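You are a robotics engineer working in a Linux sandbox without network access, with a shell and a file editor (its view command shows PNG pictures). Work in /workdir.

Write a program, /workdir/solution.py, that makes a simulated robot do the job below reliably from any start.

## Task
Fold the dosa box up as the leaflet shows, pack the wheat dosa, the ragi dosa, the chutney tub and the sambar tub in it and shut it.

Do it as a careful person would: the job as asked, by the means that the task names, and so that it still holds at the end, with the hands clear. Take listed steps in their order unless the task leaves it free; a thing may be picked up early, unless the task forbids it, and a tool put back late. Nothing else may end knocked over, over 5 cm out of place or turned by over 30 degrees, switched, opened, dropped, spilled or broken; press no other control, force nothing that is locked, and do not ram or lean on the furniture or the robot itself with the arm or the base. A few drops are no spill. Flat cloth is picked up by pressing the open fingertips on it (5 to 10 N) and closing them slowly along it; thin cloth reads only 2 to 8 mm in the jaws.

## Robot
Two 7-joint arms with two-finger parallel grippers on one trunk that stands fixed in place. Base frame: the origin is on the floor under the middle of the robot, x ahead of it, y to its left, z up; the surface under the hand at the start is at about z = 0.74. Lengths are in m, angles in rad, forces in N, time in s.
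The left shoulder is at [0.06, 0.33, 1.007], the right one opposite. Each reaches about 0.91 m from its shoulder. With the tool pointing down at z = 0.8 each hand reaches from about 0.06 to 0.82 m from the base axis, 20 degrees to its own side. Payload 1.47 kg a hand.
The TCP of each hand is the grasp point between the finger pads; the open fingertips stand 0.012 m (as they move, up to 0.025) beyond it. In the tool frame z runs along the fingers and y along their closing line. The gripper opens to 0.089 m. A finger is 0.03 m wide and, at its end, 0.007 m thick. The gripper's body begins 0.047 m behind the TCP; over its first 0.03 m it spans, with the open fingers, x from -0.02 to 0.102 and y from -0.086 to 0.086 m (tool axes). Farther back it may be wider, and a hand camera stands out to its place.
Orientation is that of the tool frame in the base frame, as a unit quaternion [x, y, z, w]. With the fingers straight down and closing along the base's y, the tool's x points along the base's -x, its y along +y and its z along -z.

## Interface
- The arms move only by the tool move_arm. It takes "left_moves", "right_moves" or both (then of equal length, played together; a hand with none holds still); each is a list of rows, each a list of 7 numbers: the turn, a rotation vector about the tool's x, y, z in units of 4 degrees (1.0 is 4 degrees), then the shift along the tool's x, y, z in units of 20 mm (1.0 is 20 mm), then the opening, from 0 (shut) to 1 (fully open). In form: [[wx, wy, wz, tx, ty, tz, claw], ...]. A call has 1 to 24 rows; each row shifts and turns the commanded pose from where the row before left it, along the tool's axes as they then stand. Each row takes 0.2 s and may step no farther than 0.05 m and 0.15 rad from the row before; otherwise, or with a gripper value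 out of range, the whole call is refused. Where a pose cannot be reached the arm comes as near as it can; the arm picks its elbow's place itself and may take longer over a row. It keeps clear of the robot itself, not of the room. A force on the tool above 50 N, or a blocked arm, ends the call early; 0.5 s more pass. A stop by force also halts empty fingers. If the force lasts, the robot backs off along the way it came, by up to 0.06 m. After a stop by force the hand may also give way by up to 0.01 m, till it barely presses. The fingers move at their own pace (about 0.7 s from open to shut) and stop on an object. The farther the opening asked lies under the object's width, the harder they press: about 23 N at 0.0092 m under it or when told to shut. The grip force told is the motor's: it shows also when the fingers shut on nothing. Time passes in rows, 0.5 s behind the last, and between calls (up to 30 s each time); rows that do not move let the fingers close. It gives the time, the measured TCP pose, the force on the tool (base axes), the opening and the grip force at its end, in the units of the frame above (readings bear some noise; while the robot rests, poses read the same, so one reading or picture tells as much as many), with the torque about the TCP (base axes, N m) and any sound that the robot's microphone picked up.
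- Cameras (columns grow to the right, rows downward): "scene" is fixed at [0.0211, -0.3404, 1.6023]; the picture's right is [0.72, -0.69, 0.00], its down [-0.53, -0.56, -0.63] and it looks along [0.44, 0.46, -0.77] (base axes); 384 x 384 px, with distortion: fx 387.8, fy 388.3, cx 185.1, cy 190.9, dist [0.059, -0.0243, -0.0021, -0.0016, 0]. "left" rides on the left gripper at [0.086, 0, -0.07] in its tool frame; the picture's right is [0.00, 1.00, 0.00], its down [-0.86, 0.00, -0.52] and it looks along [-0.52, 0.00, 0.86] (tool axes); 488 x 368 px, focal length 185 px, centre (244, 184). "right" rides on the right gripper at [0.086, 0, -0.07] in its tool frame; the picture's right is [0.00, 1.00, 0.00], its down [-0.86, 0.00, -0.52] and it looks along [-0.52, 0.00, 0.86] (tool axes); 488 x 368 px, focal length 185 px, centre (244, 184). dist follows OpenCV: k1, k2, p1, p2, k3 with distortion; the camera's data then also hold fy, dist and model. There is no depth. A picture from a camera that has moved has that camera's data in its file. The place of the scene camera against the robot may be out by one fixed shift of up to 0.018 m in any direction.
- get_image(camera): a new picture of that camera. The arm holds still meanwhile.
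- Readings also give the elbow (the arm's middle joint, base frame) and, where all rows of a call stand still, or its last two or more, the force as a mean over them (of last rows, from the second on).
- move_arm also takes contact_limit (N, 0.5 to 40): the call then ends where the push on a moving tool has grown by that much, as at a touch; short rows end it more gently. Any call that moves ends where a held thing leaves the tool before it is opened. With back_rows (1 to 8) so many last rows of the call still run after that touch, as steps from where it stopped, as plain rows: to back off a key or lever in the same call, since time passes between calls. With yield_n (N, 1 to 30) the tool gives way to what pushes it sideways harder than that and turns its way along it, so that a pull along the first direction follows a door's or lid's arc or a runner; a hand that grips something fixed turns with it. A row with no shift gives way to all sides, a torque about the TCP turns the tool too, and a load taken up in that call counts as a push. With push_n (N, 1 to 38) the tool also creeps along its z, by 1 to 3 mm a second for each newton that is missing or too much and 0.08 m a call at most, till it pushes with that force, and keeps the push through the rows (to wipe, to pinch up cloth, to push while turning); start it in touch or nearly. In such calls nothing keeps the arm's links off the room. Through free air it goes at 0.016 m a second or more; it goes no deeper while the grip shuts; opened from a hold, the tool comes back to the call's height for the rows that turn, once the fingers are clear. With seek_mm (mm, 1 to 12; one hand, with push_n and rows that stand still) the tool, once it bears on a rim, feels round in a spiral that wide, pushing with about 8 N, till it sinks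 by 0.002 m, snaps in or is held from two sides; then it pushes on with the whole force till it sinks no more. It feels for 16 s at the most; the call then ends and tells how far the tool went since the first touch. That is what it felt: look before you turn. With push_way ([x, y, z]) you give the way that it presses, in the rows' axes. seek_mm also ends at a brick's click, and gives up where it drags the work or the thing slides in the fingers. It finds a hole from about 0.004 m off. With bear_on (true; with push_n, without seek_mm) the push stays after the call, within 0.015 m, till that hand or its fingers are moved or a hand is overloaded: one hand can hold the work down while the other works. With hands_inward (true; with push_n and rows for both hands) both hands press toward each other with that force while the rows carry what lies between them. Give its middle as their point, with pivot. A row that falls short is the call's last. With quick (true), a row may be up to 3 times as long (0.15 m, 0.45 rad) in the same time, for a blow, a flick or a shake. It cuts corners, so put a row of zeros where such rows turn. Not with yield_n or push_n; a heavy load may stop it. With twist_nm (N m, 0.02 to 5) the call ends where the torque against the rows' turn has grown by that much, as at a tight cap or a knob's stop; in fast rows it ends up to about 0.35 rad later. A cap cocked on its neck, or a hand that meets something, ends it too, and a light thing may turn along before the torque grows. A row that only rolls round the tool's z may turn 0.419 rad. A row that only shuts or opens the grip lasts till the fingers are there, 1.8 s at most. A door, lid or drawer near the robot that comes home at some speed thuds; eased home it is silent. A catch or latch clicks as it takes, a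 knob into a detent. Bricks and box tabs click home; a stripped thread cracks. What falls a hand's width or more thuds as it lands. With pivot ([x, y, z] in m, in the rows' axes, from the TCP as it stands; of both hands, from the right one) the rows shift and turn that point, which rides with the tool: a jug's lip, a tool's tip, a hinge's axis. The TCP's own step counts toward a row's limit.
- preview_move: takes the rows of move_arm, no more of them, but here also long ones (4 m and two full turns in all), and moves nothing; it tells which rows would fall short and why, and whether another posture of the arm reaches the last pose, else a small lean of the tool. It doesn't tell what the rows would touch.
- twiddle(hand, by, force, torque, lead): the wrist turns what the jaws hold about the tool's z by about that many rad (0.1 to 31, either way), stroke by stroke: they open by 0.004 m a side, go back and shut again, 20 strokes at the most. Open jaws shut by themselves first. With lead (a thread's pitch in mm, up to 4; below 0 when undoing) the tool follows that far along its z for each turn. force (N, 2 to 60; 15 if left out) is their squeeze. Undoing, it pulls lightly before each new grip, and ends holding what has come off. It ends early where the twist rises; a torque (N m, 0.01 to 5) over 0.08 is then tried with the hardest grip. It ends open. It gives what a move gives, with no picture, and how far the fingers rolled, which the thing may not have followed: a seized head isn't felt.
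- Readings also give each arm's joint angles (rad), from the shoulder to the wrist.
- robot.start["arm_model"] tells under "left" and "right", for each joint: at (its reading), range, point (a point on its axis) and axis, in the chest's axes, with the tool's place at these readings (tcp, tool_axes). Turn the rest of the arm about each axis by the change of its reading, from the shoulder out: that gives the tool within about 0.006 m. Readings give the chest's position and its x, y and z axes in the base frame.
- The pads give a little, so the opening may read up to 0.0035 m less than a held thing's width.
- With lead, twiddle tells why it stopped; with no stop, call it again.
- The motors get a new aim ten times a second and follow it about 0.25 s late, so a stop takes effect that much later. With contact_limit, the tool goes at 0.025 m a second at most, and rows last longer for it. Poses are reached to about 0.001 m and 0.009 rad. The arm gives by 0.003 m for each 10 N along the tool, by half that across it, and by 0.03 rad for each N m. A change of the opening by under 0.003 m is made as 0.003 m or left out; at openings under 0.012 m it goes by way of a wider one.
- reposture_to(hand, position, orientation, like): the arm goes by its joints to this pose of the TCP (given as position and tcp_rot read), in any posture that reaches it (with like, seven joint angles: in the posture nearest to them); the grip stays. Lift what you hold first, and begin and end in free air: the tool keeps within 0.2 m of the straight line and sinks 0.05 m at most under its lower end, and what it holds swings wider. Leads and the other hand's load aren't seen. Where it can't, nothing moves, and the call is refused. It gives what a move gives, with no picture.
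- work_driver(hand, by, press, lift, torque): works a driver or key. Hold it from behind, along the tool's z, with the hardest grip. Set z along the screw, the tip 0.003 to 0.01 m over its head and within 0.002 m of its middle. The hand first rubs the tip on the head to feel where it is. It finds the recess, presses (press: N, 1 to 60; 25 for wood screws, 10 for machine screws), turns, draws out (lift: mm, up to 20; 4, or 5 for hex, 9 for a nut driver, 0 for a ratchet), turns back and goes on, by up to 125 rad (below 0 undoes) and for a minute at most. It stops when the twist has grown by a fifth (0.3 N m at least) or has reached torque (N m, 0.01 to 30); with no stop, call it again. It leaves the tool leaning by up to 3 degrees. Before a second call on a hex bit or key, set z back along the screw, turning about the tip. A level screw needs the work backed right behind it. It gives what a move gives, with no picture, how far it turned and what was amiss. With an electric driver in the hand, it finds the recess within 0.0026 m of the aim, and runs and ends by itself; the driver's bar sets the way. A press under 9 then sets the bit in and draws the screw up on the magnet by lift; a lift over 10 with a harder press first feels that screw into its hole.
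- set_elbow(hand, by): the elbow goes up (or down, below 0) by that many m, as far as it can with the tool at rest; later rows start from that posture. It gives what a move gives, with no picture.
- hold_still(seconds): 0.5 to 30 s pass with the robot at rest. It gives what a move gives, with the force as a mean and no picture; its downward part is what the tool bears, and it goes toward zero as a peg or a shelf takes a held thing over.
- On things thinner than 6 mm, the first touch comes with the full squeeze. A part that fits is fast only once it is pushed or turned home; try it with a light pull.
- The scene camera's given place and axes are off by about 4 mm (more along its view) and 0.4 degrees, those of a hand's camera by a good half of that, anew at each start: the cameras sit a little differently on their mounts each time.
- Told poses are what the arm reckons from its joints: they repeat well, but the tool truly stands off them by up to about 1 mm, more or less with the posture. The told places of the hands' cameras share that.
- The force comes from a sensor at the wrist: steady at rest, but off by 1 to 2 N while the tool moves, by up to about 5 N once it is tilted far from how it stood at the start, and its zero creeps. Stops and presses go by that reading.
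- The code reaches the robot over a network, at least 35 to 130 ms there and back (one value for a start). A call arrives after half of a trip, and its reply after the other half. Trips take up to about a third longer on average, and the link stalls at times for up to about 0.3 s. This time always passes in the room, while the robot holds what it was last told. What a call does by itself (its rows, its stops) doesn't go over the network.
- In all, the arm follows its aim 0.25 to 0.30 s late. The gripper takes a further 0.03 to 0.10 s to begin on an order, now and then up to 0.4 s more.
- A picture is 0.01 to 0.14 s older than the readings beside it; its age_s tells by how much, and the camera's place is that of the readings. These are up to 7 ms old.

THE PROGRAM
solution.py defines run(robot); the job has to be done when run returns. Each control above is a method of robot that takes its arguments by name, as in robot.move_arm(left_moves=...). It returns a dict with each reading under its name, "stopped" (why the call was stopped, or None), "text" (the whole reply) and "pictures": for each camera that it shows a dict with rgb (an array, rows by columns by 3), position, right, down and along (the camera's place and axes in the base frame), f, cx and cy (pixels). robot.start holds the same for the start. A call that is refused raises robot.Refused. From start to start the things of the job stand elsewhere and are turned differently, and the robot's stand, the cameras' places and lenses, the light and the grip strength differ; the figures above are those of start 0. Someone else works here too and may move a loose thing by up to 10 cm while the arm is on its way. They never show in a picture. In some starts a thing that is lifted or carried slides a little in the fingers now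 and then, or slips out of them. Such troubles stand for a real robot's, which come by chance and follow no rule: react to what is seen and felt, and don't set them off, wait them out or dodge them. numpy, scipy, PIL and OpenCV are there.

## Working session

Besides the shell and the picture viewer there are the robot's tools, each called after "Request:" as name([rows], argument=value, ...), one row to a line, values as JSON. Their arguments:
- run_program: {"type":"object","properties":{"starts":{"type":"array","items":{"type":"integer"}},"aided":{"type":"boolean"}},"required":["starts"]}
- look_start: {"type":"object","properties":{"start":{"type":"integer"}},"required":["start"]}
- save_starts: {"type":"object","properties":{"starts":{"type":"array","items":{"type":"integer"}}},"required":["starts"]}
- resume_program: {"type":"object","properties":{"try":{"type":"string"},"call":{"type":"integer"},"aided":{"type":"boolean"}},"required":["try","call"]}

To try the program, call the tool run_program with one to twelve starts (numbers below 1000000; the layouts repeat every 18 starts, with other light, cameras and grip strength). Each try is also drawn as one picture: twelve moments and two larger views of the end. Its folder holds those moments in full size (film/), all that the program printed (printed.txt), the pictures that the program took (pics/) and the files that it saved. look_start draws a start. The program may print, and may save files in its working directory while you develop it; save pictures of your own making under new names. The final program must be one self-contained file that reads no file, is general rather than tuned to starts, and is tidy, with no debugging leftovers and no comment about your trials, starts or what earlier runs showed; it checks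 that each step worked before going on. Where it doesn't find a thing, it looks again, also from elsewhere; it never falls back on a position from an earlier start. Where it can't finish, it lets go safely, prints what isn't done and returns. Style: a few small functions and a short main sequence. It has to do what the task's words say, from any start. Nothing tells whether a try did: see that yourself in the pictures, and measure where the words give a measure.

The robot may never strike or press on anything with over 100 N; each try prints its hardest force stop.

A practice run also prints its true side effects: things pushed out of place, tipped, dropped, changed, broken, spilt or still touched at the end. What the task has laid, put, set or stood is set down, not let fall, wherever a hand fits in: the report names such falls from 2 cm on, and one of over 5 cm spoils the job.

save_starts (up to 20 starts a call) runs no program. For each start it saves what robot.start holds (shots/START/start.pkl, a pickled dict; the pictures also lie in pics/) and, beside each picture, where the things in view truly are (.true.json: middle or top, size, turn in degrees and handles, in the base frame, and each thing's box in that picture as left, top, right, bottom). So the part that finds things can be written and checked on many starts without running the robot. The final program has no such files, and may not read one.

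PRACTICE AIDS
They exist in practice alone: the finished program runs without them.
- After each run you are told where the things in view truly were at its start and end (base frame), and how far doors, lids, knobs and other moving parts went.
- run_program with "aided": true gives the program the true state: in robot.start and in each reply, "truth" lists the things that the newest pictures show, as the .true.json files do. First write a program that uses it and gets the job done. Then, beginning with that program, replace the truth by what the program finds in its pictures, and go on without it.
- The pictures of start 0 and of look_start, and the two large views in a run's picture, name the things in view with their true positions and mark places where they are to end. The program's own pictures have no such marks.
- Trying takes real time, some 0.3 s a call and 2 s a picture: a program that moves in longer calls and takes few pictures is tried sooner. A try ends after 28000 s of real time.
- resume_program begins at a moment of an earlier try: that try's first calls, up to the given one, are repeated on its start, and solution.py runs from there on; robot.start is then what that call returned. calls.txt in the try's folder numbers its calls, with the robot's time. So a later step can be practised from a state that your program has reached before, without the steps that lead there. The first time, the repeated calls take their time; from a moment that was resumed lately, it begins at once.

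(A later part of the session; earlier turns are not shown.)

View /tmp/all_a.png

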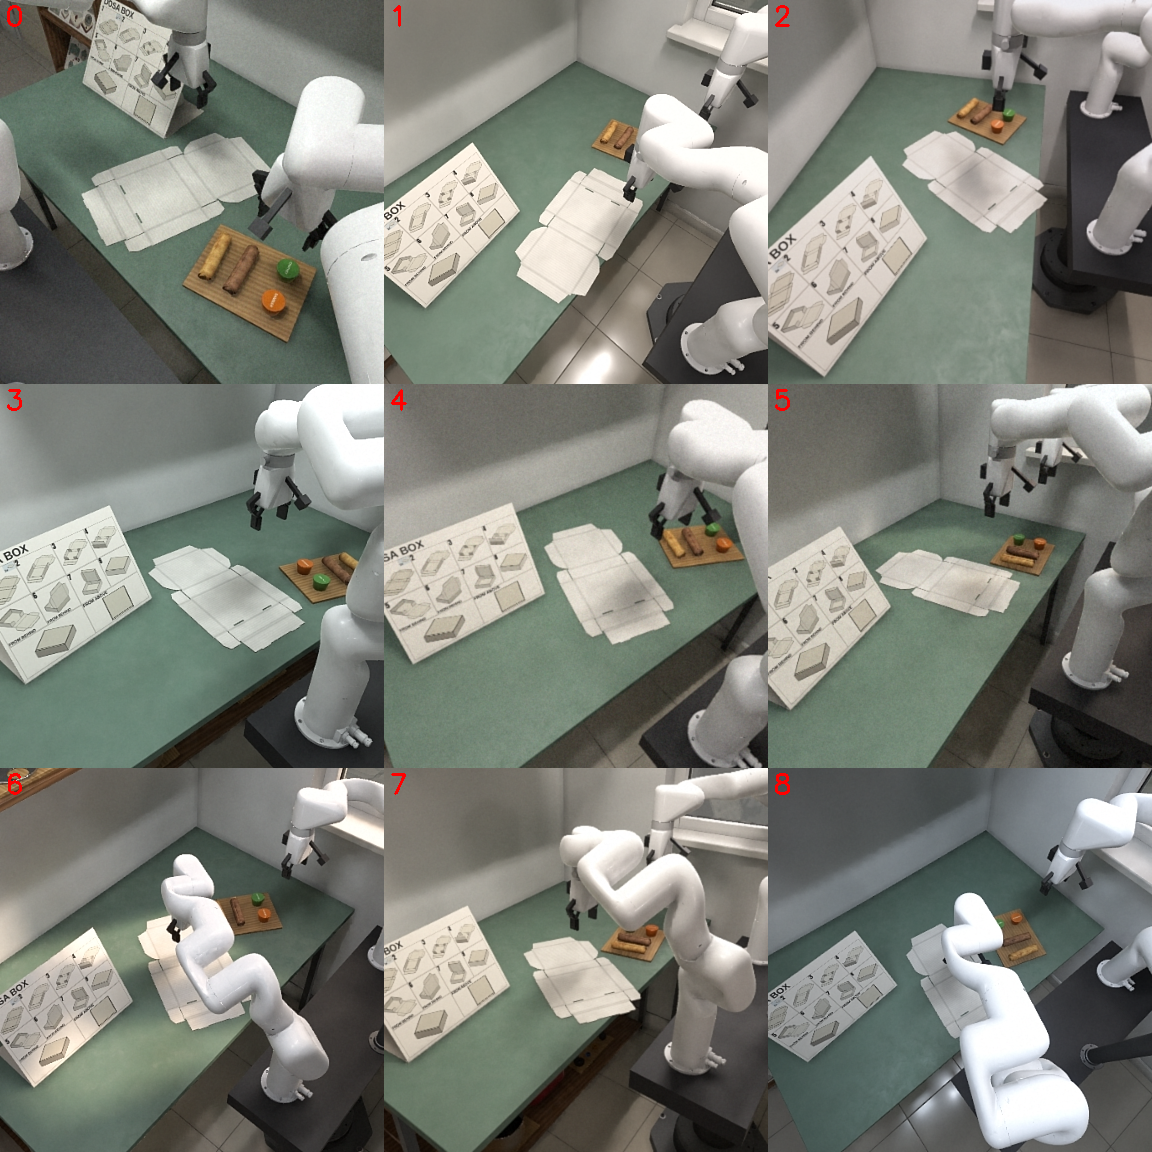

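View /tmp/all_b.png

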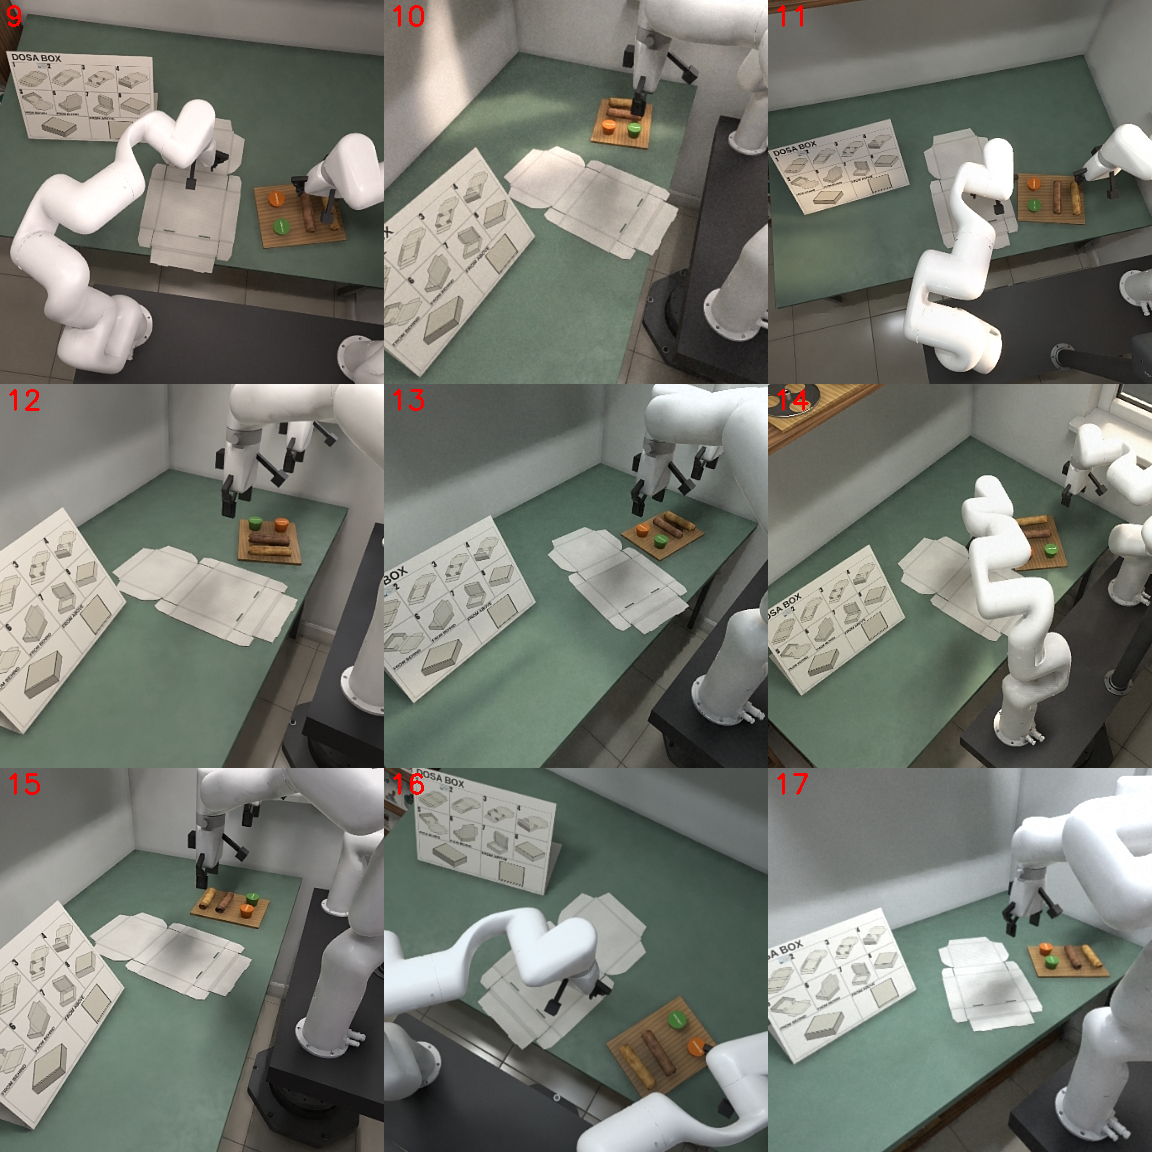

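```bash
mkdir -p /workdir/dev && cd /workdir && cat > dev/geo.py <<'EOF'
import numpy as np, cv2, json, pickle
def project(cam,P):
    P=np.atleast_2d(P)-np.array(cam['position'])
    x=P@np.array(cam['right']);y=P@np.array(cam['down']);z=P@np.array(cam['along'])
    x=x/z;y=y/z
    if 'dist' in cam:
        k1,k2,p1,p2,k3=cam['dist'];r=x*x+y*y;g=1+k1*r+k2*r*r+k3*r**3
        x,y=x*g+2*p1*x*y+p2*(r+2*x*x),y*g+p1*(r+2*y*y)+2*p2*x*y
    return np.c_[cam['f']*x+cam['cx'],cam.get('fy',cam['f'])*y+cam['cy']]
def ray(cam,uv):
    uv=np.atleast_2d(np.array(uv,float))
    K=np.array([[cam['f'],0,cam['cx']],[0,cam.get('fy',cam['f']),cam['cy']],[0,0,1]])
    n=cv2.undistortPoints(uv[:,None],K,np.array(cam.get('dist',np.zeros(5)),float))[:,0]
    return n[:,:1]*np.array(cam['right'])+n[:,1:]*np.array(cam['down'])+np.array(cam['along'])
def back(cam,uv,z):
    d=ray(cam,uv);p=np.array(cam['position'])
    return p+d*((z-p[2])/d[:,2:])
def load(path):
    c=json.load(open(path.replace('.png','.json')));c['bgr']=cv2.imread(path);return c
def ortho(cam,org,yaw,xr,yr,res,z):
    xs=np.arange(xr[0],xr[1],res);ys=np.arange(yr[1],yr[0],-res)
    X,Y=np.meshgrid(xs,ys);c,s=np.cos(yaw),np.sin(yaw)
    P=np.c_[org[0]+c*X.ravel()-s*Y.ravel(),org[1]+s*X.ravel()+c*Y.ravel(),np.full(X.size,z)]
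    uv=project(cam,P).astype(np.float32)
    bad=((P-np.array(cam['position']))@np.array(cam['along']))<0.01
    uv[bad]=-10
    return cv2.remap(cam['bgr'],uv[:,0].reshape(X.shape),uv[:,1].reshape(X.shape),cv2.INTER_CUBIC)
EOF
cd dev && python3 -c "
from geo import *
c=load('../shots/0/pics/000_scene.png')
print(back(c,[[250/3,247/3],[495/3,413/3],[610/3,335/3]],0.74))
print(back(c,[[55/3,490/3],[660/3,1150/3],[640/3,180/3],[0,300/3]],0.74))
import json
for i in range(18):
    T={}
    for cc in ['scene','left','right']:
        for t in json.load(open(f'../shots/{i}/pics/000_{cc}.true.json'))['things']: T[t['name']]=t
    if i in(1,6,8):
        for n in T: print(i,{k:v for k,v in T[n].items() if k!='box'})
    c=json.load(open(f'../shots/{i}/pics/000_left.json'));print(i,c)
    c=json.load(open(f'../shots/{i}/pics/000_scene.json'));print(i,c)
"
```

```text
[[0.59499754 0.80232507 0.74      ]
 [0.6159985  0.37634577 0.74      ]
 [0.79791886 0.38188375 0.74      ]]
[[ 0.21996727  0.59503996  0.74      ]
 [ 0.21235905 -0.24316435  0.74      ]
 [ 1.04859359  0.57417481  0.74      ]
 [ 0.32542715  0.91095556  0.74      ]]
0 {'position': [0.5077, 0.2373, 1.0602], 'right': [-0.0006, 1.0, 0.0001], 'down': [0.8558, 0.0005, 0.5173], 'along': [0.5173, 0.0004, -0.8558], 'f': 185.0, 'cx': 244.0, 'cy': 184.0, 'age_s': 0.047}
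0 {'position': [0.0211, -0.3404, 1.6023], 'right': [0.7231, -0.6907, 0.0], 'down': [-0.5341, -0.5592, -0.634], 'along': [0.438, 0.4585, -0.7733], 'f': 387.8, 'cx': 185.1, 'cy': 190.9, 'fy': 388.3, 'dist': [0.059, -0.0243, -0.0021, -0.0016, 0], 'model': 'radial', 'age_s': 0.089}
1 {'name': 'dosa box', 'centre': [0.571, 0.182, 0.741], 'size': [0.203, 0.173, 0.003], 'yaw': 8.0, 'tilt': 0, 'foot_top_z': [0.74, 0.743]}
1 {'name': 'wheat dosa', 'centre': [0.756, -0.179, 0.765], 'size': [0.128, 0.033, 0.031], 'yaw': 103.0, 'tilt': 0, 'foot_top_z': [0.75, 0.781]}
1 {'name': 'dosa box inside', 'top': [0.571, 0.184, 0.743], 'size': [0.176, 0.136], 'yaw': 8.0}
1 {'name': 'ragi dosa', 'centre': [0.688, -0.191, 0.765], 'size': [0.128, 0.033, 0.031], 'yaw': 98.0, 'tilt': 0, 'foot_top_z': [0.75, 0.781]}
1 {'name': 'chutney tub', 'centre': [0.603, -0.252, 0.767], 'size': [0.051, 0.051, 0.034], 'yaw': 100.0, 'tilt': 0, 'foot_top_z': [0.75, 0.784]}
1 {'name': 'sambar tub', 'centre': [0.587, -0.164, 0.767], 'size': [0.051, 0.051, 0.034], 'yaw': 100.0, 'tilt': 0, 'foot_top_z': [0.75, 0.784]}
1 {'name': 'dosa box left side', 'centre': [0.447, 0.165, 0.741], 'moves': 'turns', 'axis': [-0.14, 0.99, 0.0], 'pivot': [0.471, 0.168, 0.741], 'now': 0.0, 'shut_open': [90.0, 0.0]}
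1 {'name': 'dosa box left back ear', 'centre': [0.432, 0.274, 0.741], 'handles': [[0.438, 0.295, 0.741]], 'moves': 'turns', 'axis': [0.99, 0.14, 0.0], 'pivot': [0.435, 0.247, 0.741], 'now': 0.0, 'shut_open': [90.0, 0.0]}
1 {'name': 'dosa box left front ear', 'centre': [0.463, 0.053, 0.741], 'handles': [[0.475, 0.032, 0.741]], 'moves': 'turns', 'axis': [-0.99, -0.14, 0.0], 'pivot': [0.458, 0.082, 0.741], 'now': -0.0, 'shut_open': [90.0, 0.0]}
1 {'name': 'dosa box back wall', 'centre': [0.556, 0.292, 0.741], 'moves': 'turns', 'axis': [0.99, 0.14, 0.0], 'pivot': [0.559, 0.268, 0.741], 'now': -0.0, 'shut_open': [90.0, 0.0]}
1 {'name': 'dosa box front wall', 'centre': [0.587, 0.072, 0.741], 'moves': 'turns', 'axis': [-0.99, -0.14, 0.0], 'pivot': [0.583, 0.096, 0.741], 'now': -0.0, 'shut_open': [90.0, 0.0]}
1 {'name': 'dosa box wall top', 'centre': [0.59, 0.045, 0.741], 'moves': 'turns', 'axis': [-0.99, -0.14, 0.0], 'pivot': [0.59, 0.049, 0.741], 'now': -0.0, 'shut_open': [90.0, 0.0]}
1 {'name': 'dosa box left lid wing', 'centre': [0.426, 0.383, 0.741], 'handles': [[0.411, 0.392, 0.741]], 'moves': 'turns', 'axis': [-0.14, 0.99, 0.0], 'pivot': [0.445, 0.383, 0.741], 'now': 0.0, 'shut_open': [90.0, 0.0]}
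1 {'name': 'dosa box inner wall', 'centre': [0.594, 0.019, 0.741], 'handles': [[0.596, 0.003, 0.741]], 'moves': 'turns', 'axis': [-0.99, -0.14, 0.0], 'pivot': [0.591, 0.042, 0.741], 'now': -0.0, 'shut_open': [90.0, 0.0]}
1 {'name': 'dosa box lid', 'centre': [0.541, 0.396, 0.741], 'moves': 'turns', 'axis': [0.99, 0.14, 0.0], 'pivot': [0.552, 0.315, 0.741], 'now': 0.0, 'shut_open': [90.0, 0.0]}
1 {'name': 'dosa box right side', 'centre': [0.696, 0.2, 0.741], 'moves': 'turns', 'axis': [0.14, -0.99, 0.0], 'pivot': [0.672, 0.196, 0.741], 'now': 0.0, 'shut_open': [90.0, 0.0]}
1 {'position': [0.3429, 0.1752, 1.0843], 'right': [-0.0047, 1.0, -0.0019], 'down': [0.8557, 0.0051, 0.5174], 'along': [0.5174, 0.0007, -0.8557], 'f': 185.0, 'cx': 244.0, 'cy': 184.0, 'age_s': 0.094}
1 {'position': [0.2327, 0.6919, 1.704], 'right': [-0.7607, -0.6491, 0.0], 'down': [-0.5252, 0.6156, -0.5876], 'along': [0.3814, -0.447, -0.8092], 'f': 307.1, 'cx': 185.1, 'cy': 190.9, 'fy': 307.5, 'dist': [0.059, -0.0243, -0.0021, -0.0016, 0], 'model': 'radial', 'age_s': 0.107}
2 {'position': [0.3439, 0.1695, 1.1375], 'right': [0.0009, 1.0, 0.0008], 'down': [0.8561, -0.0012, 0.5167], 'along': [0.5167, 0.0002, -0.8561], 'f': 185.0, 'cx': 244.0, 'cy': 184.0, 'age_s': 0.025}
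2 {'position': [0.3879, 1.0009, 1.5975], 'right': [-0.9768, -0.2141, 0.0], 'down': [-0.158, 0.7208, -0.6749], 'along': [0.1445, -0.6593, -0.7379], 'f': 341.6, 'cx': 185.1, 'cy': 190.9, 'fy': 342.0, 'dist': [0.059, -0.0243, -0.0021, -0.0016, 0], 'model': 'radial', 'age_s': 0.073}
3 {'position': [0.3528, 0.1499, 1.0841], 'right': [-0.002, 1.0, 0.0007], 'down': [0.8562, 0.0015, 0.5167], 'along': [0.5167, 0.0016, -0.8562], 'f': 185.0, 'cx': 244.0, 'cy': 184.0, 'age_s': 0.04}
3 {'position': [-0.1628, 0.8785, 1.4926], 'right': [-0.6078, -0.7941, 0.0], 'down': [-0.4653, 0.3561, -0.8104], 'along': [0.6435, -0.4925, -0.5859], 'f': 387.0, 'cx': 185.1, 'cy': 190.9, 'fy': 387.5, 'dist': [0.059, -0.0243, -0.0021, -0.0016, 0], 'model': 'radial', 'age_s': 0.075}
4 {'position': [0.342, 0.1747, 1.1204], 'right': [-0.0003, 1.0, 0.0003], 'down': [0.8556, 0.0001, 0.5177], 'along': [0.5177, 0.0004, -0.8556], 'f': 185.0, 'cx': 244.0, 'cy': 184.0, 'age_s': 0.053}
4 {'position': [0.0143, 0.7777, 1.5912], 'right': [-0.5821, -0.8131, 0.0], 'down': [-0.5877, 0.4208, -0.691], 'along': [0.5619, -0.4023, -0.7229], 'f': 346.5, 'cx': 185.1, 'cy': 190.9, 'fy': 346.9, 'dist': [0.059, -0.0243, -0.0021, -0.0016, 0], 'model': 'radial', 'age_s': 0.106}
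5 {'position': [0.3477, 0.1621, 1.1313], 'right': [0.0001, 1.0, 0.0007], 'down': [0.8569, -0.0005, 0.5155], 'along': [0.5155, 0.0006, -0.8569], 'f': 185.0, 'cx': 244.0, 'cy': 184.0, 'age_s': 0.043}
5 {'position': [0.042, 1.0429, 1.4609], 'right': [-0.8415, -0.5403, 0.0], 'down': [-0.3021, 0.4706, -0.829], 'along': [0.4479, -0.6976, -0.5592], 'f': 337.4, 'cx': 185.1, 'cy': 190.9, 'fy': 337.8, 'dist': [0.059, -0.0243, -0.0021, -0.0016, 0], 'model': 'radial', 'age_s': 0.028}
6 {'name': 'dosa box', 'centre': [0.507, 0.193, 0.741], 'size': [0.203, 0.173, 0.003], 'yaw': -118.0, 'tilt': 0, 'foot_top_z': [0.74, 0.743]}
6 {'name': 'wheat dosa', 'centre': [0.641, -0.094, 0.765], 'size': [0.128, 0.033, 0.031], 'yaw': 145.0, 'tilt': 0, 'foot_top_z': [0.75, 0.781]}
6 {'name': 'dosa box inside', 'top': [0.509, 0.192, 0.743], 'size': [0.176, 0.136], 'yaw': -118.0}
6 {'name': 'ragi dosa', 'centre': [0.599, -0.15, 0.765], 'size': [0.128, 0.033, 0.031], 'yaw': 140.0, 'tilt': 0, 'foot_top_z': [0.75, 0.781]}
6 {'name': 'chutney tub', 'centre': [0.577, -0.252, 0.767], 'size': [0.051, 0.051, 0.034], 'yaw': 142.0, 'tilt': 0, 'foot_top_z': [0.75, 0.784]}
6 {'name': 'sambar tub', 'centre': [0.506, -0.197, 0.767], 'size': [0.051, 0.051, 0.034], 'yaw': 142.0, 'tilt': 0, 'foot_top_z': [0.75, 0.784]}
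6 {'name': 'dosa box back wall', 'centre': [0.605, 0.141, 0.741], 'moves': 'turns', 'axis': [-0.47, -0.88, 0.0], 'pivot': [0.583, 0.152, 0.741], 'now': -0.0, 'shut_open': [90.0, 0.0]}
6 {'name': 'dosa box left side', 'centre': [0.566, 0.304, 0.741], 'moves': 'turns', 'axis': [0.88, -0.47, 0.0], 'pivot': [0.555, 0.282, 0.741], 'now': 0.0, 'shut_open': [90.0, 0.0]}
6 {'name': 'dosa box left back ear', 'centre': [0.663, 0.252, 0.741], 'handles': [[0.677, 0.233, 0.741]], 'moves': 'turns', 'axis': [-0.47, -0.88, 0.0], 'pivot': [0.64, 0.265, 0.741], 'now': 0.0, 'shut_open': [90.0, 0.0]}
6 {'name': 'dosa box front wall', 'centre': [0.409, 0.245, 0.741], 'moves': 'turns', 'axis': [0.47, 0.88, 0.0], 'pivot': [0.431, 0.234, 0.741], 'now': -0.0, 'shut_open': [90.0, 0.0]}
6 {'name': 'dosa box right side', 'centre': [0.448, 0.082, 0.741], 'moves': 'turns', 'axis': [-0.88, 0.47, 0.0], 'pivot': [0.459, 0.103, 0.741], 'now': 0.0, 'shut_open': [90.0, 0.0]}
6 {'name': 'dosa box left front ear', 'centre': [0.467, 0.356, 0.741], 'handles': [[0.442, 0.359, 0.741]], 'moves': 'turns', 'axis': [0.47, 0.88, 0.0], 'pivot': [0.493, 0.343, 0.741], 'now': -0.0, 'shut_open': [90.0, 0.0]}
6 {'name': 'dosa box wall top', 'centre': [0.385, 0.258, 0.741], 'moves': 'turns', 'axis': [0.47, 0.88, 0.0], 'pivot': [0.388, 0.256, 0.741], 'now': -0.0, 'shut_open': [90.0, 0.0]}
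6 {'name': 'dosa box right back ear', 'centre': [0.545, 0.03, 0.741], 'handles': [[0.565, 0.024, 0.741]], 'moves': 'turns', 'axis': [-0.47, -0.88, 0.0], 'pivot': [0.521, 0.042, 0.741], 'now': 0.0, 'shut_open': [90.0, 0.0]}
6 {'name': 'dosa box inner wall', 'centre': [0.361, 0.271, 0.741], 'handles': [[0.348, 0.278, 0.741]], 'moves': 'turns', 'axis': [0.47, 0.88, 0.0], 'pivot': [0.382, 0.259, 0.741], 'now': -0.0, 'shut_open': [90.0, 0.0]}
6 {'name': 'dosa box lid', 'centre': [0.698, 0.091, 0.741], 'moves': 'turns', 'axis': [-0.47, -0.88, 0.0], 'pivot': [0.626, 0.129, 0.741], 'now': 0.0, 'shut_open': [90.0, 0.0]}
6 {'position': [0.4608, 0.2128, 1.0573], 'right': [-0.0018, 1.0, 0.0014], 'down': [0.8551, 0.0008, 0.5186], 'along': [0.5186, 0.0021, -0.8551], 'f': 185.0, 'cx': 244.0, 'cy': 184.0, 'age_s': 0.026}
6 {'position': [-0.2056, 1.0867, 2.2205], 'right': [-0.7584, -0.6518, 0.0], 'down': [-0.4984, 0.5799, -0.6444], 'along': [0.42, -0.4887, -0.7647], 'f': 528.6, 'cx': 185.1, 'cy': 190.9, 'fy': 529.3, 'dist': [0.059, -0.0243, -0.0021, -0.0016, 0], 'model': 'radial', 'age_s': 0.05}
7 {'position': [0.402, 0.2182, 1.057], 'right': [0.0001, 1.0, 0.0003], 'down': [0.8551, -0.0002, 0.5184], 'along': [0.5184, 0.0001, -0.8551], 'f': 185.0, 'cx': 244.0, 'cy': 184.0, 'age_s': 0.033}
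7 {'position': [-0.1923, 1.2002, 1.5681], 'right': [-0.8015, -0.598, 0.0], 'down': [-0.311, 0.4169, -0.8541], 'along': [0.5107, -0.6846, -0.5201], 'f': 419.4, 'cx': 185.1, 'cy': 190.9, 'fy': 420.0, 'dist': [0.059, -0.0243, -0.0021, -0.0016, 0], 'model': 'radial', 'age_s': 0.062}
8 {'name': 'dosa box', 'centre': [0.388, 0.205, 0.741], 'size': [0.203, 0.173, 0.003], 'yaw': -97.0, 'tilt': 0, 'foot_top_z': [0.74, 0.743]}
8 {'name': 'wheat dosa', 'centre': [0.36, -0.097, 0.765], 'size': [0.128, 0.033, 0.031], 'yaw': -105.0, 'tilt': 0, 'foot_top_z': [0.75, 0.781]}
8 {'name': 'dosa box inside', 'top': [0.389, 0.204, 0.743], 'size': [0.176, 0.136], 'yaw': -97.0}
8 {'name': 'ragi dosa', 'centre': [0.427, -0.118, 0.765], 'size': [0.128, 0.033, 0.031], 'yaw': -110.0, 'tilt': 0, 'foot_top_z': [0.75, 0.781]}
8 {'name': 'chutney tub', 'centre': [0.53, -0.104, 0.767], 'size': [0.051, 0.051, 0.034], 'yaw': -108.0, 'tilt': 0, 'foot_top_z': [0.75, 0.784]}
8 {'name': 'sambar tub', 'centre': [0.502, -0.19, 0.767], 'size': [0.051, 0.051, 0.034], 'yaw': -108.0, 'tilt': 0, 'foot_top_z': [0.75, 0.784]}
8 {'name': 'dosa box back wall', 'centre': [0.498, 0.191, 0.741], 'moves': 'turns', 'axis': [-0.12, -0.99, 0.0], 'pivot': [0.474, 0.194, 0.741], 'now': -0.0, 'shut_open': [90.0, 0.0]}
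8 {'name': 'dosa box right side', 'centre': [0.372, 0.08, 0.741], 'moves': 'turns', 'axis': [-0.99, 0.12, 0.0], 'pivot': [0.375, 0.104, 0.741], 'now': 0.0, 'shut_open': [90.0, 0.0]}
8 {'name': 'dosa box left side', 'centre': [0.403, 0.329, 0.741], 'moves': 'turns', 'axis': [0.99, -0.12, 0.0], 'pivot': [0.4, 0.305, 0.741], 'now': 0.0, 'shut_open': [90.0, 0.0]}
8 {'name': 'dosa box front wall', 'centre': [0.278, 0.218, 0.741], 'moves': 'turns', 'axis': [0.12, 0.99, 0.0], 'pivot': [0.302, 0.215, 0.741], 'now': -0.0, 'shut_open': [90.0, 0.0]}
8 {'name': 'dosa box right back ear', 'centre': [0.481, 0.066, 0.741], 'handles': [[0.502, 0.068, 0.741]], 'moves': 'turns', 'axis': [-0.12, -0.99, 0.0], 'pivot': [0.455, 0.069, 0.741], 'now': 0.0, 'shut_open': [90.0, 0.0]}
8 {'name': 'dosa box left back ear', 'centre': [0.513, 0.315, 0.741], 'handles': [[0.532, 0.303, 0.741]], 'moves': 'turns', 'axis': [-0.12, -0.99, 0.0], 'pivot': [0.486, 0.319, 0.741], 'now': 0.0, 'shut_open': [90.0, 0.0]}
8 {'name': 'dosa box wall top', 'centre': [0.251, 0.222, 0.741], 'moves': 'turns', 'axis': [0.12, 0.99, 0.0], 'pivot': [0.254, 0.221, 0.741], 'now': -0.0, 'shut_open': [90.0, 0.0]}
8 {'name': 'dosa box lid', 'centre': [0.602, 0.178, 0.741], 'moves': 'turns', 'axis': [-0.12, -0.99, 0.0], 'pivot': [0.521, 0.188, 0.741], 'now': 0.0, 'shut_open': [90.0, 0.0]}
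8 {'name': 'dosa box right front ear', 'centre': [0.261, 0.094, 0.741], 'handles': [[0.238, 0.101, 0.741]], 'moves': 'turns', 'axis': [0.12, 0.99, 0.0], 'pivot': [0.289, 0.09, 0.741], 'now': -0.0, 'shut_open': [90.0, 0.0]}
8 {'name': 'dosa box left front ear', 'centre': [0.292, 0.343, 0.741], 'handles': [[0.268, 0.336, 0.741]], 'moves': 'turns', 'axis': [0.12, 0.99, 0.0], 'pivot': [0.321, 0.34, 0.741], 'now': -0.0, 'shut_open': [90.0, 0.0]}
8 {'position': [0.3332, 0.1979, 1.0876], 'right': [-0.0001, 1.0, -0.0006], 'down': [0.8554, 0.0004, 0.518], 'along': [0.518, -0.0004, -0.8554], 'f': 185.0, 'cx': 244.0, 'cy': 184.0, 'age_s': 0.085}
8 {'position': [0.1449, 0.4768, 1.8157], 'right': [-0.6186, -0.7857, 0.0], 'down': [-0.7104, 0.5593, -0.4272], 'along': [0.3357, -0.2643, -0.9042], 'f': 268.7, 'cx': 185.1, 'cy': 190.9, 'fy': 269.1, 'dist': [0.059, -0.0243, -0.0021, -0.0016, 0], 'model': 'radial', 'age_s': 0.088}
9 {'position': [0.4072, 0.2051, 1.0548], 'right': [-0.0019, 1.0, 0.0007], 'down': [0.8563, 0.0013, 0.5165], 'along': [0.5165, 0.0016, -0.8563], 'f': 185.0, 'cx': 244.0, 'cy': 184.0, 'age_s': 0.027}
9 {'position': [0.0127, 0.1645, 2.1303], 'right': [0.1443, -0.9895, 0.0], 'down': [-0.936, -0.1365, -0.3244], 'along': [0.321, 0.0468, -0.9459], 'f': 449.5, 'cx': 185.1, 'cy': 190.9, 'fy': 450.1, 'dist': [0.059, -0.0243, -0.0021, -0.0016, 0], 'model': 'radial', 'age_s': 0.054}
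10 {'position': [0.3031, 0.0478, 1.1539], 'right': [-0.0021, 1.0, 0.0002], 'down': [0.8565, 0.0017, 0.5161], 'along': [0.5161, 0.0012, -0.8565], 'f': 185.0, 'cx': 244.0, 'cy': 184.0, 'age_s': 0.019}
10 {'position': [0.2881, 0.8177, 1.6055], 'right': [-0.9343, -0.3564, 0.0], 'down': [-0.2645, 0.6932, -0.6705], 'along': [0.239, -0.6264, -0.7419], 'f': 367.4, 'cx': 185.1, 'cy': 190.9, 'fy': 367.9, 'dist': [0.059, -0.0243, -0.0021, -0.0016, 0], 'model': 'radial', 'age_s': 0.08}
11 {'position': [0.3503, 0.1544, 1.1154], 'right': [0.0005, 1.0, 0.0005], 'down': [0.8557, -0.0007, 0.5175], 'along': [0.5175, 0.0002, -0.8557], 'f': 185.0, 'cx': 244.0, 'cy': 184.0, 'age_s': 0.035}
11 {'position': [0.046, 0.3435, 2.1538], 'right': [-0.2155, -0.9765, 0.0], 'down': [-0.9123, 0.2013, -0.3565], 'along': [0.3482, -0.0768, -0.9343], 'f': 374.6, 'cx': 185.1, 'cy': 190.9, 'fy': 375.1, 'dist': [0.059, -0.0243, -0.0021, -0.0016, 0], 'model': 'radial', 'age_s': 0.111}
12 {'position': [0.3717, 0.1962, 1.1023], 'right': [-0.0005, 1.0, 0.0013], 'down': [0.8556, -0.0003, 0.5176], 'along': [0.5176, 0.0013, -0.8556], 'f': 185.0, 'cx': 244.0, 'cy': 184.0, 'age_s': 0.115}
12 {'position': [0.1554, 1.0083, 1.4634], 'right': [-0.874, -0.4858, 0.0], 'down': [-0.2886, 0.5193, -0.8044], 'along': [0.3908, -0.7031, -0.5941], 'f': 390.6, 'cx': 185.1, 'cy': 190.9, 'fy': 391.1, 'dist': [0.059, -0.0243, -0.0021, -0.0016, 0], 'model': 'radial', 'age_s': 0.12}
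13 {'position': [0.3548, 0.1423, 1.1195], 'right': [-0.0002, 1.0, -0.0007], 'down': [0.8559, 0.0006, 0.5171], 'along': [0.5171, -0.0005, -0.8559], 'f': 185.0, 'cx': 244.0, 'cy': 184.0, 'age_s': 0.116}
13 {'position': [0.059, 0.8636, 1.5371], 'right': [-0.7326, -0.6806, 0.0], 'down': [-0.4691, 0.5049, -0.7246], 'along': [0.4932, -0.5309, -0.6892], 'f': 328.7, 'cx': 185.1, 'cy': 190.9, 'fy': 329.1, 'dist': [0.059, -0.0243, -0.0021, -0.0016, 0], 'model': 'radial', 'age_s': 0.133}
14 {'position': [0.3774, 0.0006, 1.0454], 'right': [0.0014, 1.0, -0.002], 'down': [0.8558, -0.0001, 0.5173], 'along': [0.5173, -0.0024, -0.8558], 'f': 185.0, 'cx': 244.0, 'cy': 184.0, 'age_s': 0.025}
14 {'position': [-0.2025, 0.9204, 2.2943], 'right': [-0.7565, -0.654, 0.0], 'down': [-0.5193, 0.6007, -0.6079], 'along': [0.3976, -0.4598, -0.794], 'f': 528.6, 'cx': 185.1, 'cy': 190.9, 'fy': 529.3, 'dist': [0.059, -0.0243, -0.0021, -0.0016, 0], 'model': 'radial', 'age_s': 0.087}
15 {'position': [0.3668, 0.0973, 1.069], 'right': [0.0001, 1.0, -0.0013], 'down': [0.8547, 0.0005, 0.519], 'along': [0.519, -0.0012, -0.8547], 'f': 185.0, 'cx': 244.0, 'cy': 184.0, 'age_s': 0.096}
15 {'position': [0.1781, 0.9755, 1.4685], 'right': [-0.9299, -0.3678, 0.0], 'down': [-0.2345, 0.5928, -0.7704], 'along': [0.2834, -0.7164, -0.6375], 'f': 355.5, 'cx': 185.1, 'cy': 190.9, 'fy': 356.0, 'dist': [0.059, -0.0243, -0.0021, -0.0016, 0], 'model': 'radial', 'age_s': 0.076}
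16 {'position': [0.305, 0.0271, 1.151], 'right': [-0.0001, 1.0, 0.0007], 'down': [0.8557, -0.0003, 0.5173], 'along': [0.5173, 0.0007, -0.8557], 'f': 185.0, 'cx': 244.0, 'cy': 184.0, 'age_s': 0.052}
16 {'position': [0.0975, -0.1396, 2.1824], 'right': [0.5005, -0.8658, 0.0], 'down': [-0.8143, -0.4707, -0.3397], 'along': [0.2941, 0.17, -0.9405], 'f': 509.0, 'cx': 185.1, 'cy': 190.9, 'fy': 509.6, 'dist': [0.059, -0.0243, -0.0021, -0.0016, 0], 'model': 'radial', 'age_s': 0.055}
17 {'position': [0.3441, 0.1723, 1.0874], 'right': [0.0011, 1.0, -0.0013], 'down': [0.8565, -0.0002, 0.5162], 'along': [0.5162, -0.0016, -0.8565], 'f': 185.0, 'cx': 244.0, 'cy': 184.0, 'age_s': 0.018}
17 {'position': [-0.0813, 0.8193, 1.462], 'right': [-0.6138, -0.7895, 0.0], 'down': [-0.4579, 0.3559, -0.8147], 'along': [0.6432, -0.5, -0.5799], 'f': 313.2, 'cx': 185.1, 'cy': 190.9, 'fy': 313.6, 'dist': [0.059, -0.0243, -0.0021, -0.0016, 0], 'model': 'radial', 'age_s': 0.035}
```

```bash
cd /workdir && cat > dev/motion.py <<'EOF'
import time
import numpy as np
import cv2
from scipy.spatial.transform import Rotation as Rot

SIDES = ("left", "right")
FULL = 0.089


def unit(v):
    v = np.asarray(v, float)
    return v / np.linalg.norm(v)


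def rot(axis, deg):
    return Rot.from_rotvec(unit(axis) * np.radians(deg)).as_matrix()


X, Y, Z = np.eye(3)
DOWN = np.diag([-1.0, 1.0, -1.0])


class Arms:
    def __init__(self, robot):
        self.robot = robot
        self.last = robot.start
        self.cmd = {}
        for s in SIDES:
            self.cmd[s] = [*self.pose(s), self.last[s + "_grip_width"]]

    def pose(self, s):
        return (np.array(self.last[s + "_position"], float),
                Rot.from_quat(self.last[s + "_tcp_rot"]).as_matrix())

    def force(self, s):
        return np.array(self.last[s + "_ft_force"])

    def move(self, left=None, right=None, step=0.04, turn=0.14, **kw):
        paths = {s: p for s, p in zip(SIDES, (left, right)) if p}
        cur = {s: list(self.cmd[s]) for s in paths}
        dense = {s: [] for s in paths}
        for k in range(max(len(p) for p in paths.values())):
            goal = {}
            n = 1
            for s, p in paths.items():
                w = p[min(k, len(p) - 1)]
                goal[s] = [cur[s][i] if i >= len(w) or w[i] is None else w[i] for i in range(3)]
                goal[s][0] = np.array(goal[s][0], float)
                ang = Rot.from_matrix(cur[s][1].T @ goal[s][1]).magnitude()
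                n = max(n, int(np.ceil(max(np.linalg.norm(goal[s][0] - cur[s][0]) / step, ang / turn) - 1e-6)))
            for s in paths:
                rv = Rot.from_matrix(cur[s][1].T @ goal[s][1]).as_rotvec()
                for i in range(1, n + 1):
                    t = i / n
                    dense[s].append([cur[s][0] + t * (goal[s][0] - cur[s][0]),
                                     cur[s][1] @ Rot.from_rotvec(rv * t).as_matrix(),
                                     cur[s][2] + t * (goal[s][2] - cur[s][2])])
                cur[s] = goal[s]
        total = len(next(iter(dense.values())))
        for a in range(0, total, 24):
            args = {}
            for s in paths:
                p, r, _ = self.cmd[s]
                rows = []
                for q, t, g in dense[s][a:a + 24]:
                    rows.append([*map(float, np.degrees(Rot.from_matrix(r.T @ t).as_rotvec()) / 4),
                                 *map(float, r.T @ (q - p) / 0.02), float(np.clip(g / FULL, 0, 1))])
                    p, r = q, t
                args[s + "_moves"] = rows
                self.cmd[s] = [p, r, g]
            self.last = self.robot.move_arm(**args, **kw)
            if self.last["stopped"]:
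                for s in paths:
                    self.cmd[s][:2] = self.pose(s)
                break
        return self.last["stopped"]

    def look(self, cam):
        self.last = self.robot.get_image(camera=cam)
        return self.last["pictures"][cam]
EOF
cat > dev/t1.py <<'EOF'

def run(robot):
    A = Arms(robot)
    def rep():
        for s in SIDES:
            p, r = A.pose(s)
            print(s, np.round(p - A.cmd[s][0], 4), np.round(np.degrees(Rot.from_matrix(A.cmd[s][1].T @ r).as_rotvec()), 2), A.last['stopped'], list(A.last['pictures']))
    R = rot(Y, -41) @ DOWN
    A.move(left=[([0.45, 0.3, 1.05], DOWN)], right=[([0.35,-0.4,1.05], DOWN)]); rep(); print(A.last['text'])
    A.look('scene'); print(A.last['text'])
    A.move(left=[([0.5, 0.43, 1.0], R)]); rep()
    for z, ys in ((0.99, (0.43, 0.53, 0.63, 0.73)), (0.91, (0.73, 0.63, 0.53, 0.43)), (0.84, (0.48, 0.68))):
        for y in ys:
            x = 0.616 - (y - 0.376) * 0.05 + (z - 0.74) * 0.31 - 0.045
            A.move(left=[([x, y, z], R)]); rep()
            A.look('left')
    A.move(left=[([0.45, 0.5, 1.0], R)]); rep()
    R = rot(Z, -15) @ rot(Y, 31) @ DOWN
    for x in (0.25, 0.37, 0.5, 0.63, 0.72):
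        c = np.array([x, 0.21 - (x - 0.447) * 0.268, 0.74 + 0.22])
        A.move(left=[(c - R @ [0.086, 0, -0.07], R)]); rep()
        A.look('left')
EOF
cat dev/motion.py dev/t1.py > solution.py
```

```text
(no output)
```

Request:
run_program(starts=[0])

```text
start 0: the program ran to its end; ended at 31 s after 34 calls; force stops 0; side effects: none; picture: runs/002_start0/film.png
truly, at the start (base frame, m): dosa box middle [0.447, 0.21, 0.741], turned -105.0 degrees; wheat dosa middle [0.412, -0.051, 0.765], turned -161.0 degrees; dosa box inside top [0.448, 0.209, 0.743], turned -105.0 degrees; ragi dosa middle [0.431, -0.118, 0.765], turned -166.0 degrees; chutney tub middle [0.501, -0.195, 0.767], turned -164.0 degrees; sambar tub middle [0.414, -0.221, 0.767], turned -164.0 degrees; dosa box left back ear middle [0.586, 0.302, 0.741], turned to 0.0 degrees (shut 90.0, open 0.0); dosa box back wall middle [0.554, 0.181, 0.741], turned to -0.0 degrees (shut 90.0, open 0.0); dosa box left lid wing middle [0.688, 0.264, 0.741], turned to 0.0 degrees (shut 90.0, open 0.0); dosa box lid middle [0.656, 0.154, 0.741], turned to 0.0 degrees (shut 90.0, open 0.0); dosa box left side middle [0.479, 0.331, 0.741], turned to 0.0 degrees (shut 90.0, open 0.0); parts board middle [0.438, -0.141, 0.745], turned -164.0 degrees; dosa box right back ear middle [0.521, 0.06, 0.741], turned to 0.0 degrees (shut 90.0, open 0.0); dosa box lid flap middle [0.753, 0.127, 0.741], turned to 0.0 degrees (shut 90.0, open 0.0); dosa box right lid wing middle [0.629, 0.041, 0.741], turned to 0.0 degrees (shut 90.0, open 0.0); dosa box right side middle [0.414, 0.088, 0.741], turned to 0.0 degrees (shut 90.0, open 0.0)
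truly, at the end (base frame, m): dosa box middle [0.447, 0.21, 0.741], turned -105.0 degrees; wheat dosa middle [0.412, -0.051, 0.765], turned -161.0 degrees; dosa box inside top [0.448, 0.209, 0.743], turned -105.0 degrees; ragi dosa middle [0.431, -0.118, 0.765], turned -166.0 degrees; chutney tub middle [0.501, -0.195, 0.767], turned -164.0 degrees; sambar tub middle [0.414, -0.221, 0.767], turned -164.0 degrees; dosa box back wall middle [0.554, 0.181, 0.741], turned to -0.0 degrees (shut 90.0, open 0.0); dosa box lid middle [0.656, 0.154, 0.741], turned to 0.0 degrees (shut 90.0, open 0.0); dosa box right back ear middle [0.521, 0.06, 0.741], turned to 0.0 degrees (shut 90.0, open 0.0); dosa box right lid wing middle [0.629, 0.041, 0.741], turned to 0.0 degrees (shut 90.0, open 0.0); dosa box right side middle [0.414, 0.088, 0.741], turned to 0.0 degrees (shut 90.0, open 0.0); dosa box lid flap middle [0.753, 0.127, 0.741], turned to 0.0 degrees (shut 90.0, open 0.0); dosa box left lid wing middle [0.688, 0.264, 0.741], turned to 0.0 degrees (shut 90.0, open 0.0); dosa box left back ear middle [0.586, 0.302, 0.741], turned to 0.0 degrees (shut 90.0, open 0.0); dosa box left side middle [0.479, 0.331, 0.741], turned to 0.0 degrees (shut 90.0, open 0.0); dosa box front wall middle [0.34, 0.238, 0.741], turned to -0.0 degrees (shut 90.0, open 0.0)
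truly, parts that move: dosa box left back ear turns from 90 (shut) to 0 (open) degrees: 0 at the start, 0 to 0 on the way, 0 at the end; dosa box back wall turns from 90 (shut) to 0 (open) degrees: -0 at the start, -0 to -0 on the way, -0 at the end; dosa box left lid wing turns from 90 (shut) to 0 (open) degrees: 0 at the start, 0 to 0 on the way, 0 at the end; dosa box lid turns from 90 (shut) to 0 (open) degrees: 0 at the start, 0 to 0 on the way, 0 at the end; dosa box left side turns from 90 (shut) to 0 (open) degrees: 0 at the start, 0 to 0 on the way, 0 at the end; dosa box right back ear turns from 90 (shut) to 0 (open) degrees: 0 at the start, 0 to 0 on the way, 0 at the end; dosa box lid flap turns from 90 (shut) to 0 (open) degrees: 0 at the start, 0 to 0 on the way, 0 at the end; dosa box right lid wing turns from 90 (shut) to 0 (open) degrees: 0 at the start, 0 to 0 on the way, 0 at the end
s: [1.175, -0.808, -0.752, 2.279, -0.517, 1.52, -2.515]
right_elbow: [0.0221, -0.5149, 1.2371]
left joints allow a turn about the tool's z of: [0.0, -6.109]
right joints allow a turn about the tool's z of: [6.283, -1.396]
the right forearm leant on something, up to 21 N
chest position: [-0.0006, 0.0005, 1.0069]
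chest axes: [[1.0, 0.0004, 0.0003], [-0.0004, 1.0, -0.0004], [-0.0003, 0.0004, 1.0]]
stops so far: 1
stopped in row 5 (right hand): the arm was blocked (forearm on something outside); the commanded pose is now the measured one
taken
left [ 0.0012 -0.0018 -0.0002] [0.29 0.04 0.13] None []
right [ 0.0003 -0.0004 -0.0003] [0.11 0.11 0.11] None []
left [ 0.0007 -0.0013  0.    ] [-0.07  0.14  0.15] None []
right [ 0.0003 -0.0005 -0.0003] [0.11 0.11 0.23] None []
left [ 0.0022 -0.0025  0.0002] [0.04 0.14 0.11] None []
right [ 0.0003 -0.0004 -0.0003] [0.11 0.11 0.11] None []
left [ 0.0025 -0.0028 -0.0008] [0.15 0.14 0.07] None []
right [ 0.0004 -0.0001 -0.0003] [0.11 0.11 0.11] None []
left [ 0.0048 -0.0573 -0.0012] [-0.11  0.14  0.04] None []
right [ 0.0003 -0.0001 -0.0003] [0.11 0.11 0.11] None []
left [ 0.0056 -0.0584  0.    ] [-0.03  0.04  0.25] None []
right [ 0.0003 -0.0004 -0.0003] [0.11 0.11 0.11] None []
left [ 0.0048 -0.0559 -0.0005] [-0.07  0.14  0.15] None []
right [ 0.0003 -0.0004 -0.0003] [0.11 0.11 0.11] None []
left [ 0.0053 -0.0563 -0.0001] [-0.17  0.14  0.19] None []
right [ 0.0003 -0.0004 -0.0003] [0.11 0.11 0.11] None []
left [ 0.0049 -0.0562  0.0001] [-0.17  0.14  0.19] None []
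right [ 0.0002 -0.0004 -0.0003] [0.11 0.11 0.11] None []
left [ 0.0051 -0.0573  0.    ] [-0.07  0.14  0.15] None []
right [ 0.0003 -0.0004 -0.0003] [0.11 0.11 0.23] None []
left [ 0.0052 -0.0569 -0.0003] [0.04 0.14 0.11] None []
right [ 0.0003 -0.0003 -0.0003] [0.11 0.11 0.11] None []
left [ 0.005  -0.0561 -0.0006] [-0.07  0.14  0.15] None []
right [ 0.0003 -0.0004 -0.0003] [0.11 0.11 0.11] None []
left [ 0.0051 -0.0567  0.0003] [-0.04  0.26 -0.21] None []
right [ 0.0001 -0.0004 -0.0003] [0.11 0.   0.11] None []
left [ 0.0053 -0.057  -0.0004] [ 0.02  0.13 -0.08] None []
right [ 0.0003 -0.0005 -0.0004] [0.11 0.11 0.23] None []
left [ 0.0048 -0.0564 -0.001 ] [ 0.15  0.23 -0.04] None []
right [ 0.0002 -0.0005 -0.0004] [0.11 0.11 0.11] None []
left [-0.0857 -0.0322 -0.0007] [0.07 0.11 0.17] None []
right [ 0.0002 -0.0005 -0.0004] [0.11 0.11 0.11] None []
left [-0.1751 -0.0088 -0.0005] [0.07 0.11 0.17] None []
right [ 0.0003 -0.0005 -0.0004] [0.11 0.11 0.23] None []
```

```bash
cd /workdir && head -50 runs/002_start0/printed.txt | cut -c1-250; ls runs/002_start0 runs/002_start0/pics | head -70; cat runs/002_start0/calls.txt | cut -c1-200 | head -20
```

```text
left [0. 0. 0.] [0. 0. 0.] stopped in row 5 (right hand): the arm was blocked (forearm on something outside); the commanded pose is now the measured one []
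right [0. 0. 0.] [0. 0. 0.] stopped in row 5 (right hand): the arm was blocked (forearm on something outside); the commanded pose is now the measured one []
time: 1.5
left_position: [0.5174, 0.2719, 1.0219]
left_tcp_rot: [-0.003, 1.0, 0.0, 0.003]
left_ft_force: [-0.5, 1.5, 1.2]
left_ft_torque: [-0.14, -0.06, 0.0]
left_grip_width: 0.0887
left_gripper_force: 0.1
left_joint angles: [-0.552, -0.077, 0.658, 1.951, 0.047, 1.246, -3.047]
left_elbow: [0.093, 0.3129, 1.302]
right_position: [0.3849, -0.2971, 1.0411]
right_tcp_rot: [-0.002, 1.0, 0.001, 0.001]
right_ft_force: [-1.0, 0.4, 0.4]
right_ft_torque: [-0.03, -0.11, 0.0]
right_grip_width: 0.0887
right_gripper_force: 0.0
right_joint angles: [1.175, -0.808, -0.752, 2.279, -0.517, 1.52, -2.515]
right_elbow: [0.0221, -0.5149, 1.2371]
left joints allow a turn about the tool's z of: [0.0, -6.109]
right joints allow a turn about the tool's z of: [6.283, -1.396]
the right forearm leant on something, up to 21 N
chest position: [-0.0006, 0.0005, 1.0069]
chest axes: [[1.0, 0.0004, 0.0003], [-0.0004, 1.0, -0.0004], [-0.0003, 0.0004, 1.0]]
stops so far: 1
stopped in row 5 (right hand): the arm was blocked (forearm on something outside); the commanded pose is now the measured one
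taken
left [ 0.0012 -0.0018 -0.0002] [0.29 0.04 0.13] None []
right [ 0.0003 -0.0004 -0.0003] [0.11 0.11 0.11] None []
left [ 0.0007 -0.0013  0.    ] [-0.07  0.14  0.15] None []
right [ 0.0003 -0.0005 -0.0003] [0.11 0.11 0.23] None []
left [ 0.0022 -0.0025  0.0002] [0.04 0.14 0.11] None []
right [ 0.0003 -0.0004 -0.0003] [0.11 0.11 0.11] None []
left [ 0.0025 -0.0028 -0.0008] [0.15 0.14 0.07] None []
right [ 0.0004 -0.0001 -0.0003] [0.11 0.11 0.11] None []
left [ 0.0048 -0.0573 -0.0012] [-0.11  0.14  0.04] None []
right [ 0.0003 -0.0001 -0.0003] [0.11 0.11 0.11] None []
left [ 0.0056 -0.0584  0.    ] [-0.03  0.04  0.25] None []
right [ 0.0003 -0.0004 -0.0003] [0.11 0.11 0.11] None []
left [ 0.0048 -0.0559 -0.0005] [-0.07  0.14  0.15] None []
right [ 0.0003 -0.0004 -0.0003] [0.11 0.11 0.11] None []
left [ 0.0053 -0.0563 -0.0001] [-0.17  0.14  0.19] None []
right [ 0.0003 -0.0004 -0.0003] [0.11 0.11 0.11] None []
left [ 0.0049 -0.0562  0.0001] [-0.17  0.14  0.19] None []
right [ 0.0002 -0.0004 -0.0003] [0.11 0.11 0.11] None []
left [ 0.0051 -0.0573  0.    ] [-0.07  0.14  0.15] None []
right [ 0.0003 -0.0004 -0.0003] [0.11 0.11 0.23] None []
left [ 0.0052 -0.0569 -0.0003] [0.04 0.14 0.11] None []
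right [ 0.0003 -0.0003 -0.0003] [0.11 0.11 0.11] None []
left [ 0.005  -0.0561 -0.0006] [-0.07  0.14  0.15] None []
runs/002_start0:
calls.txt
film
film.png
pics
printed.txt
solution.py

runs/002_start0/pics:
000_left.json
000_left.png
000_right.json
000_right.png
000_scene.json
000_scene.png
002_scene.json
002_scene.png
005_left.json
005_left.png
008_left.json
008_left.png
010_left.json
010_left.png
012_left.json
012_left.png
014_left.json
014_left.png
017_left.json
017_left.png
019_left.json
019_left.png
021_left.json
021_left.png
023_left.json
023_left.png
026_left.json
026_left.png
030_left.json
030_left.png
032_left.json
032_left.png
034_left.json
034_left.png
036_left.json
036_left.png
039_left.json
039_left.png
1 1.5 s move_arm
2 1.6 s get_image
3 3.6 s move_arm
4 5.8 s move_arm
5 5.8 s get_image
6 7.9 s move_arm
7 7.9 s get_image
8 9.3 s move_arm
9 9.4 s get_image
10 10.5 s move_arm
11 10.5 s get_image
12 11.7 s move_arm
13 11.8 s get_image
14 13.8 s move_arm
15 13.9 s get_image
16 15.1 s move_arm
17 15.2 s get_image
18 16.4 s move_arm
19 16.4 s get_image
20 18.4 s move_arm
```

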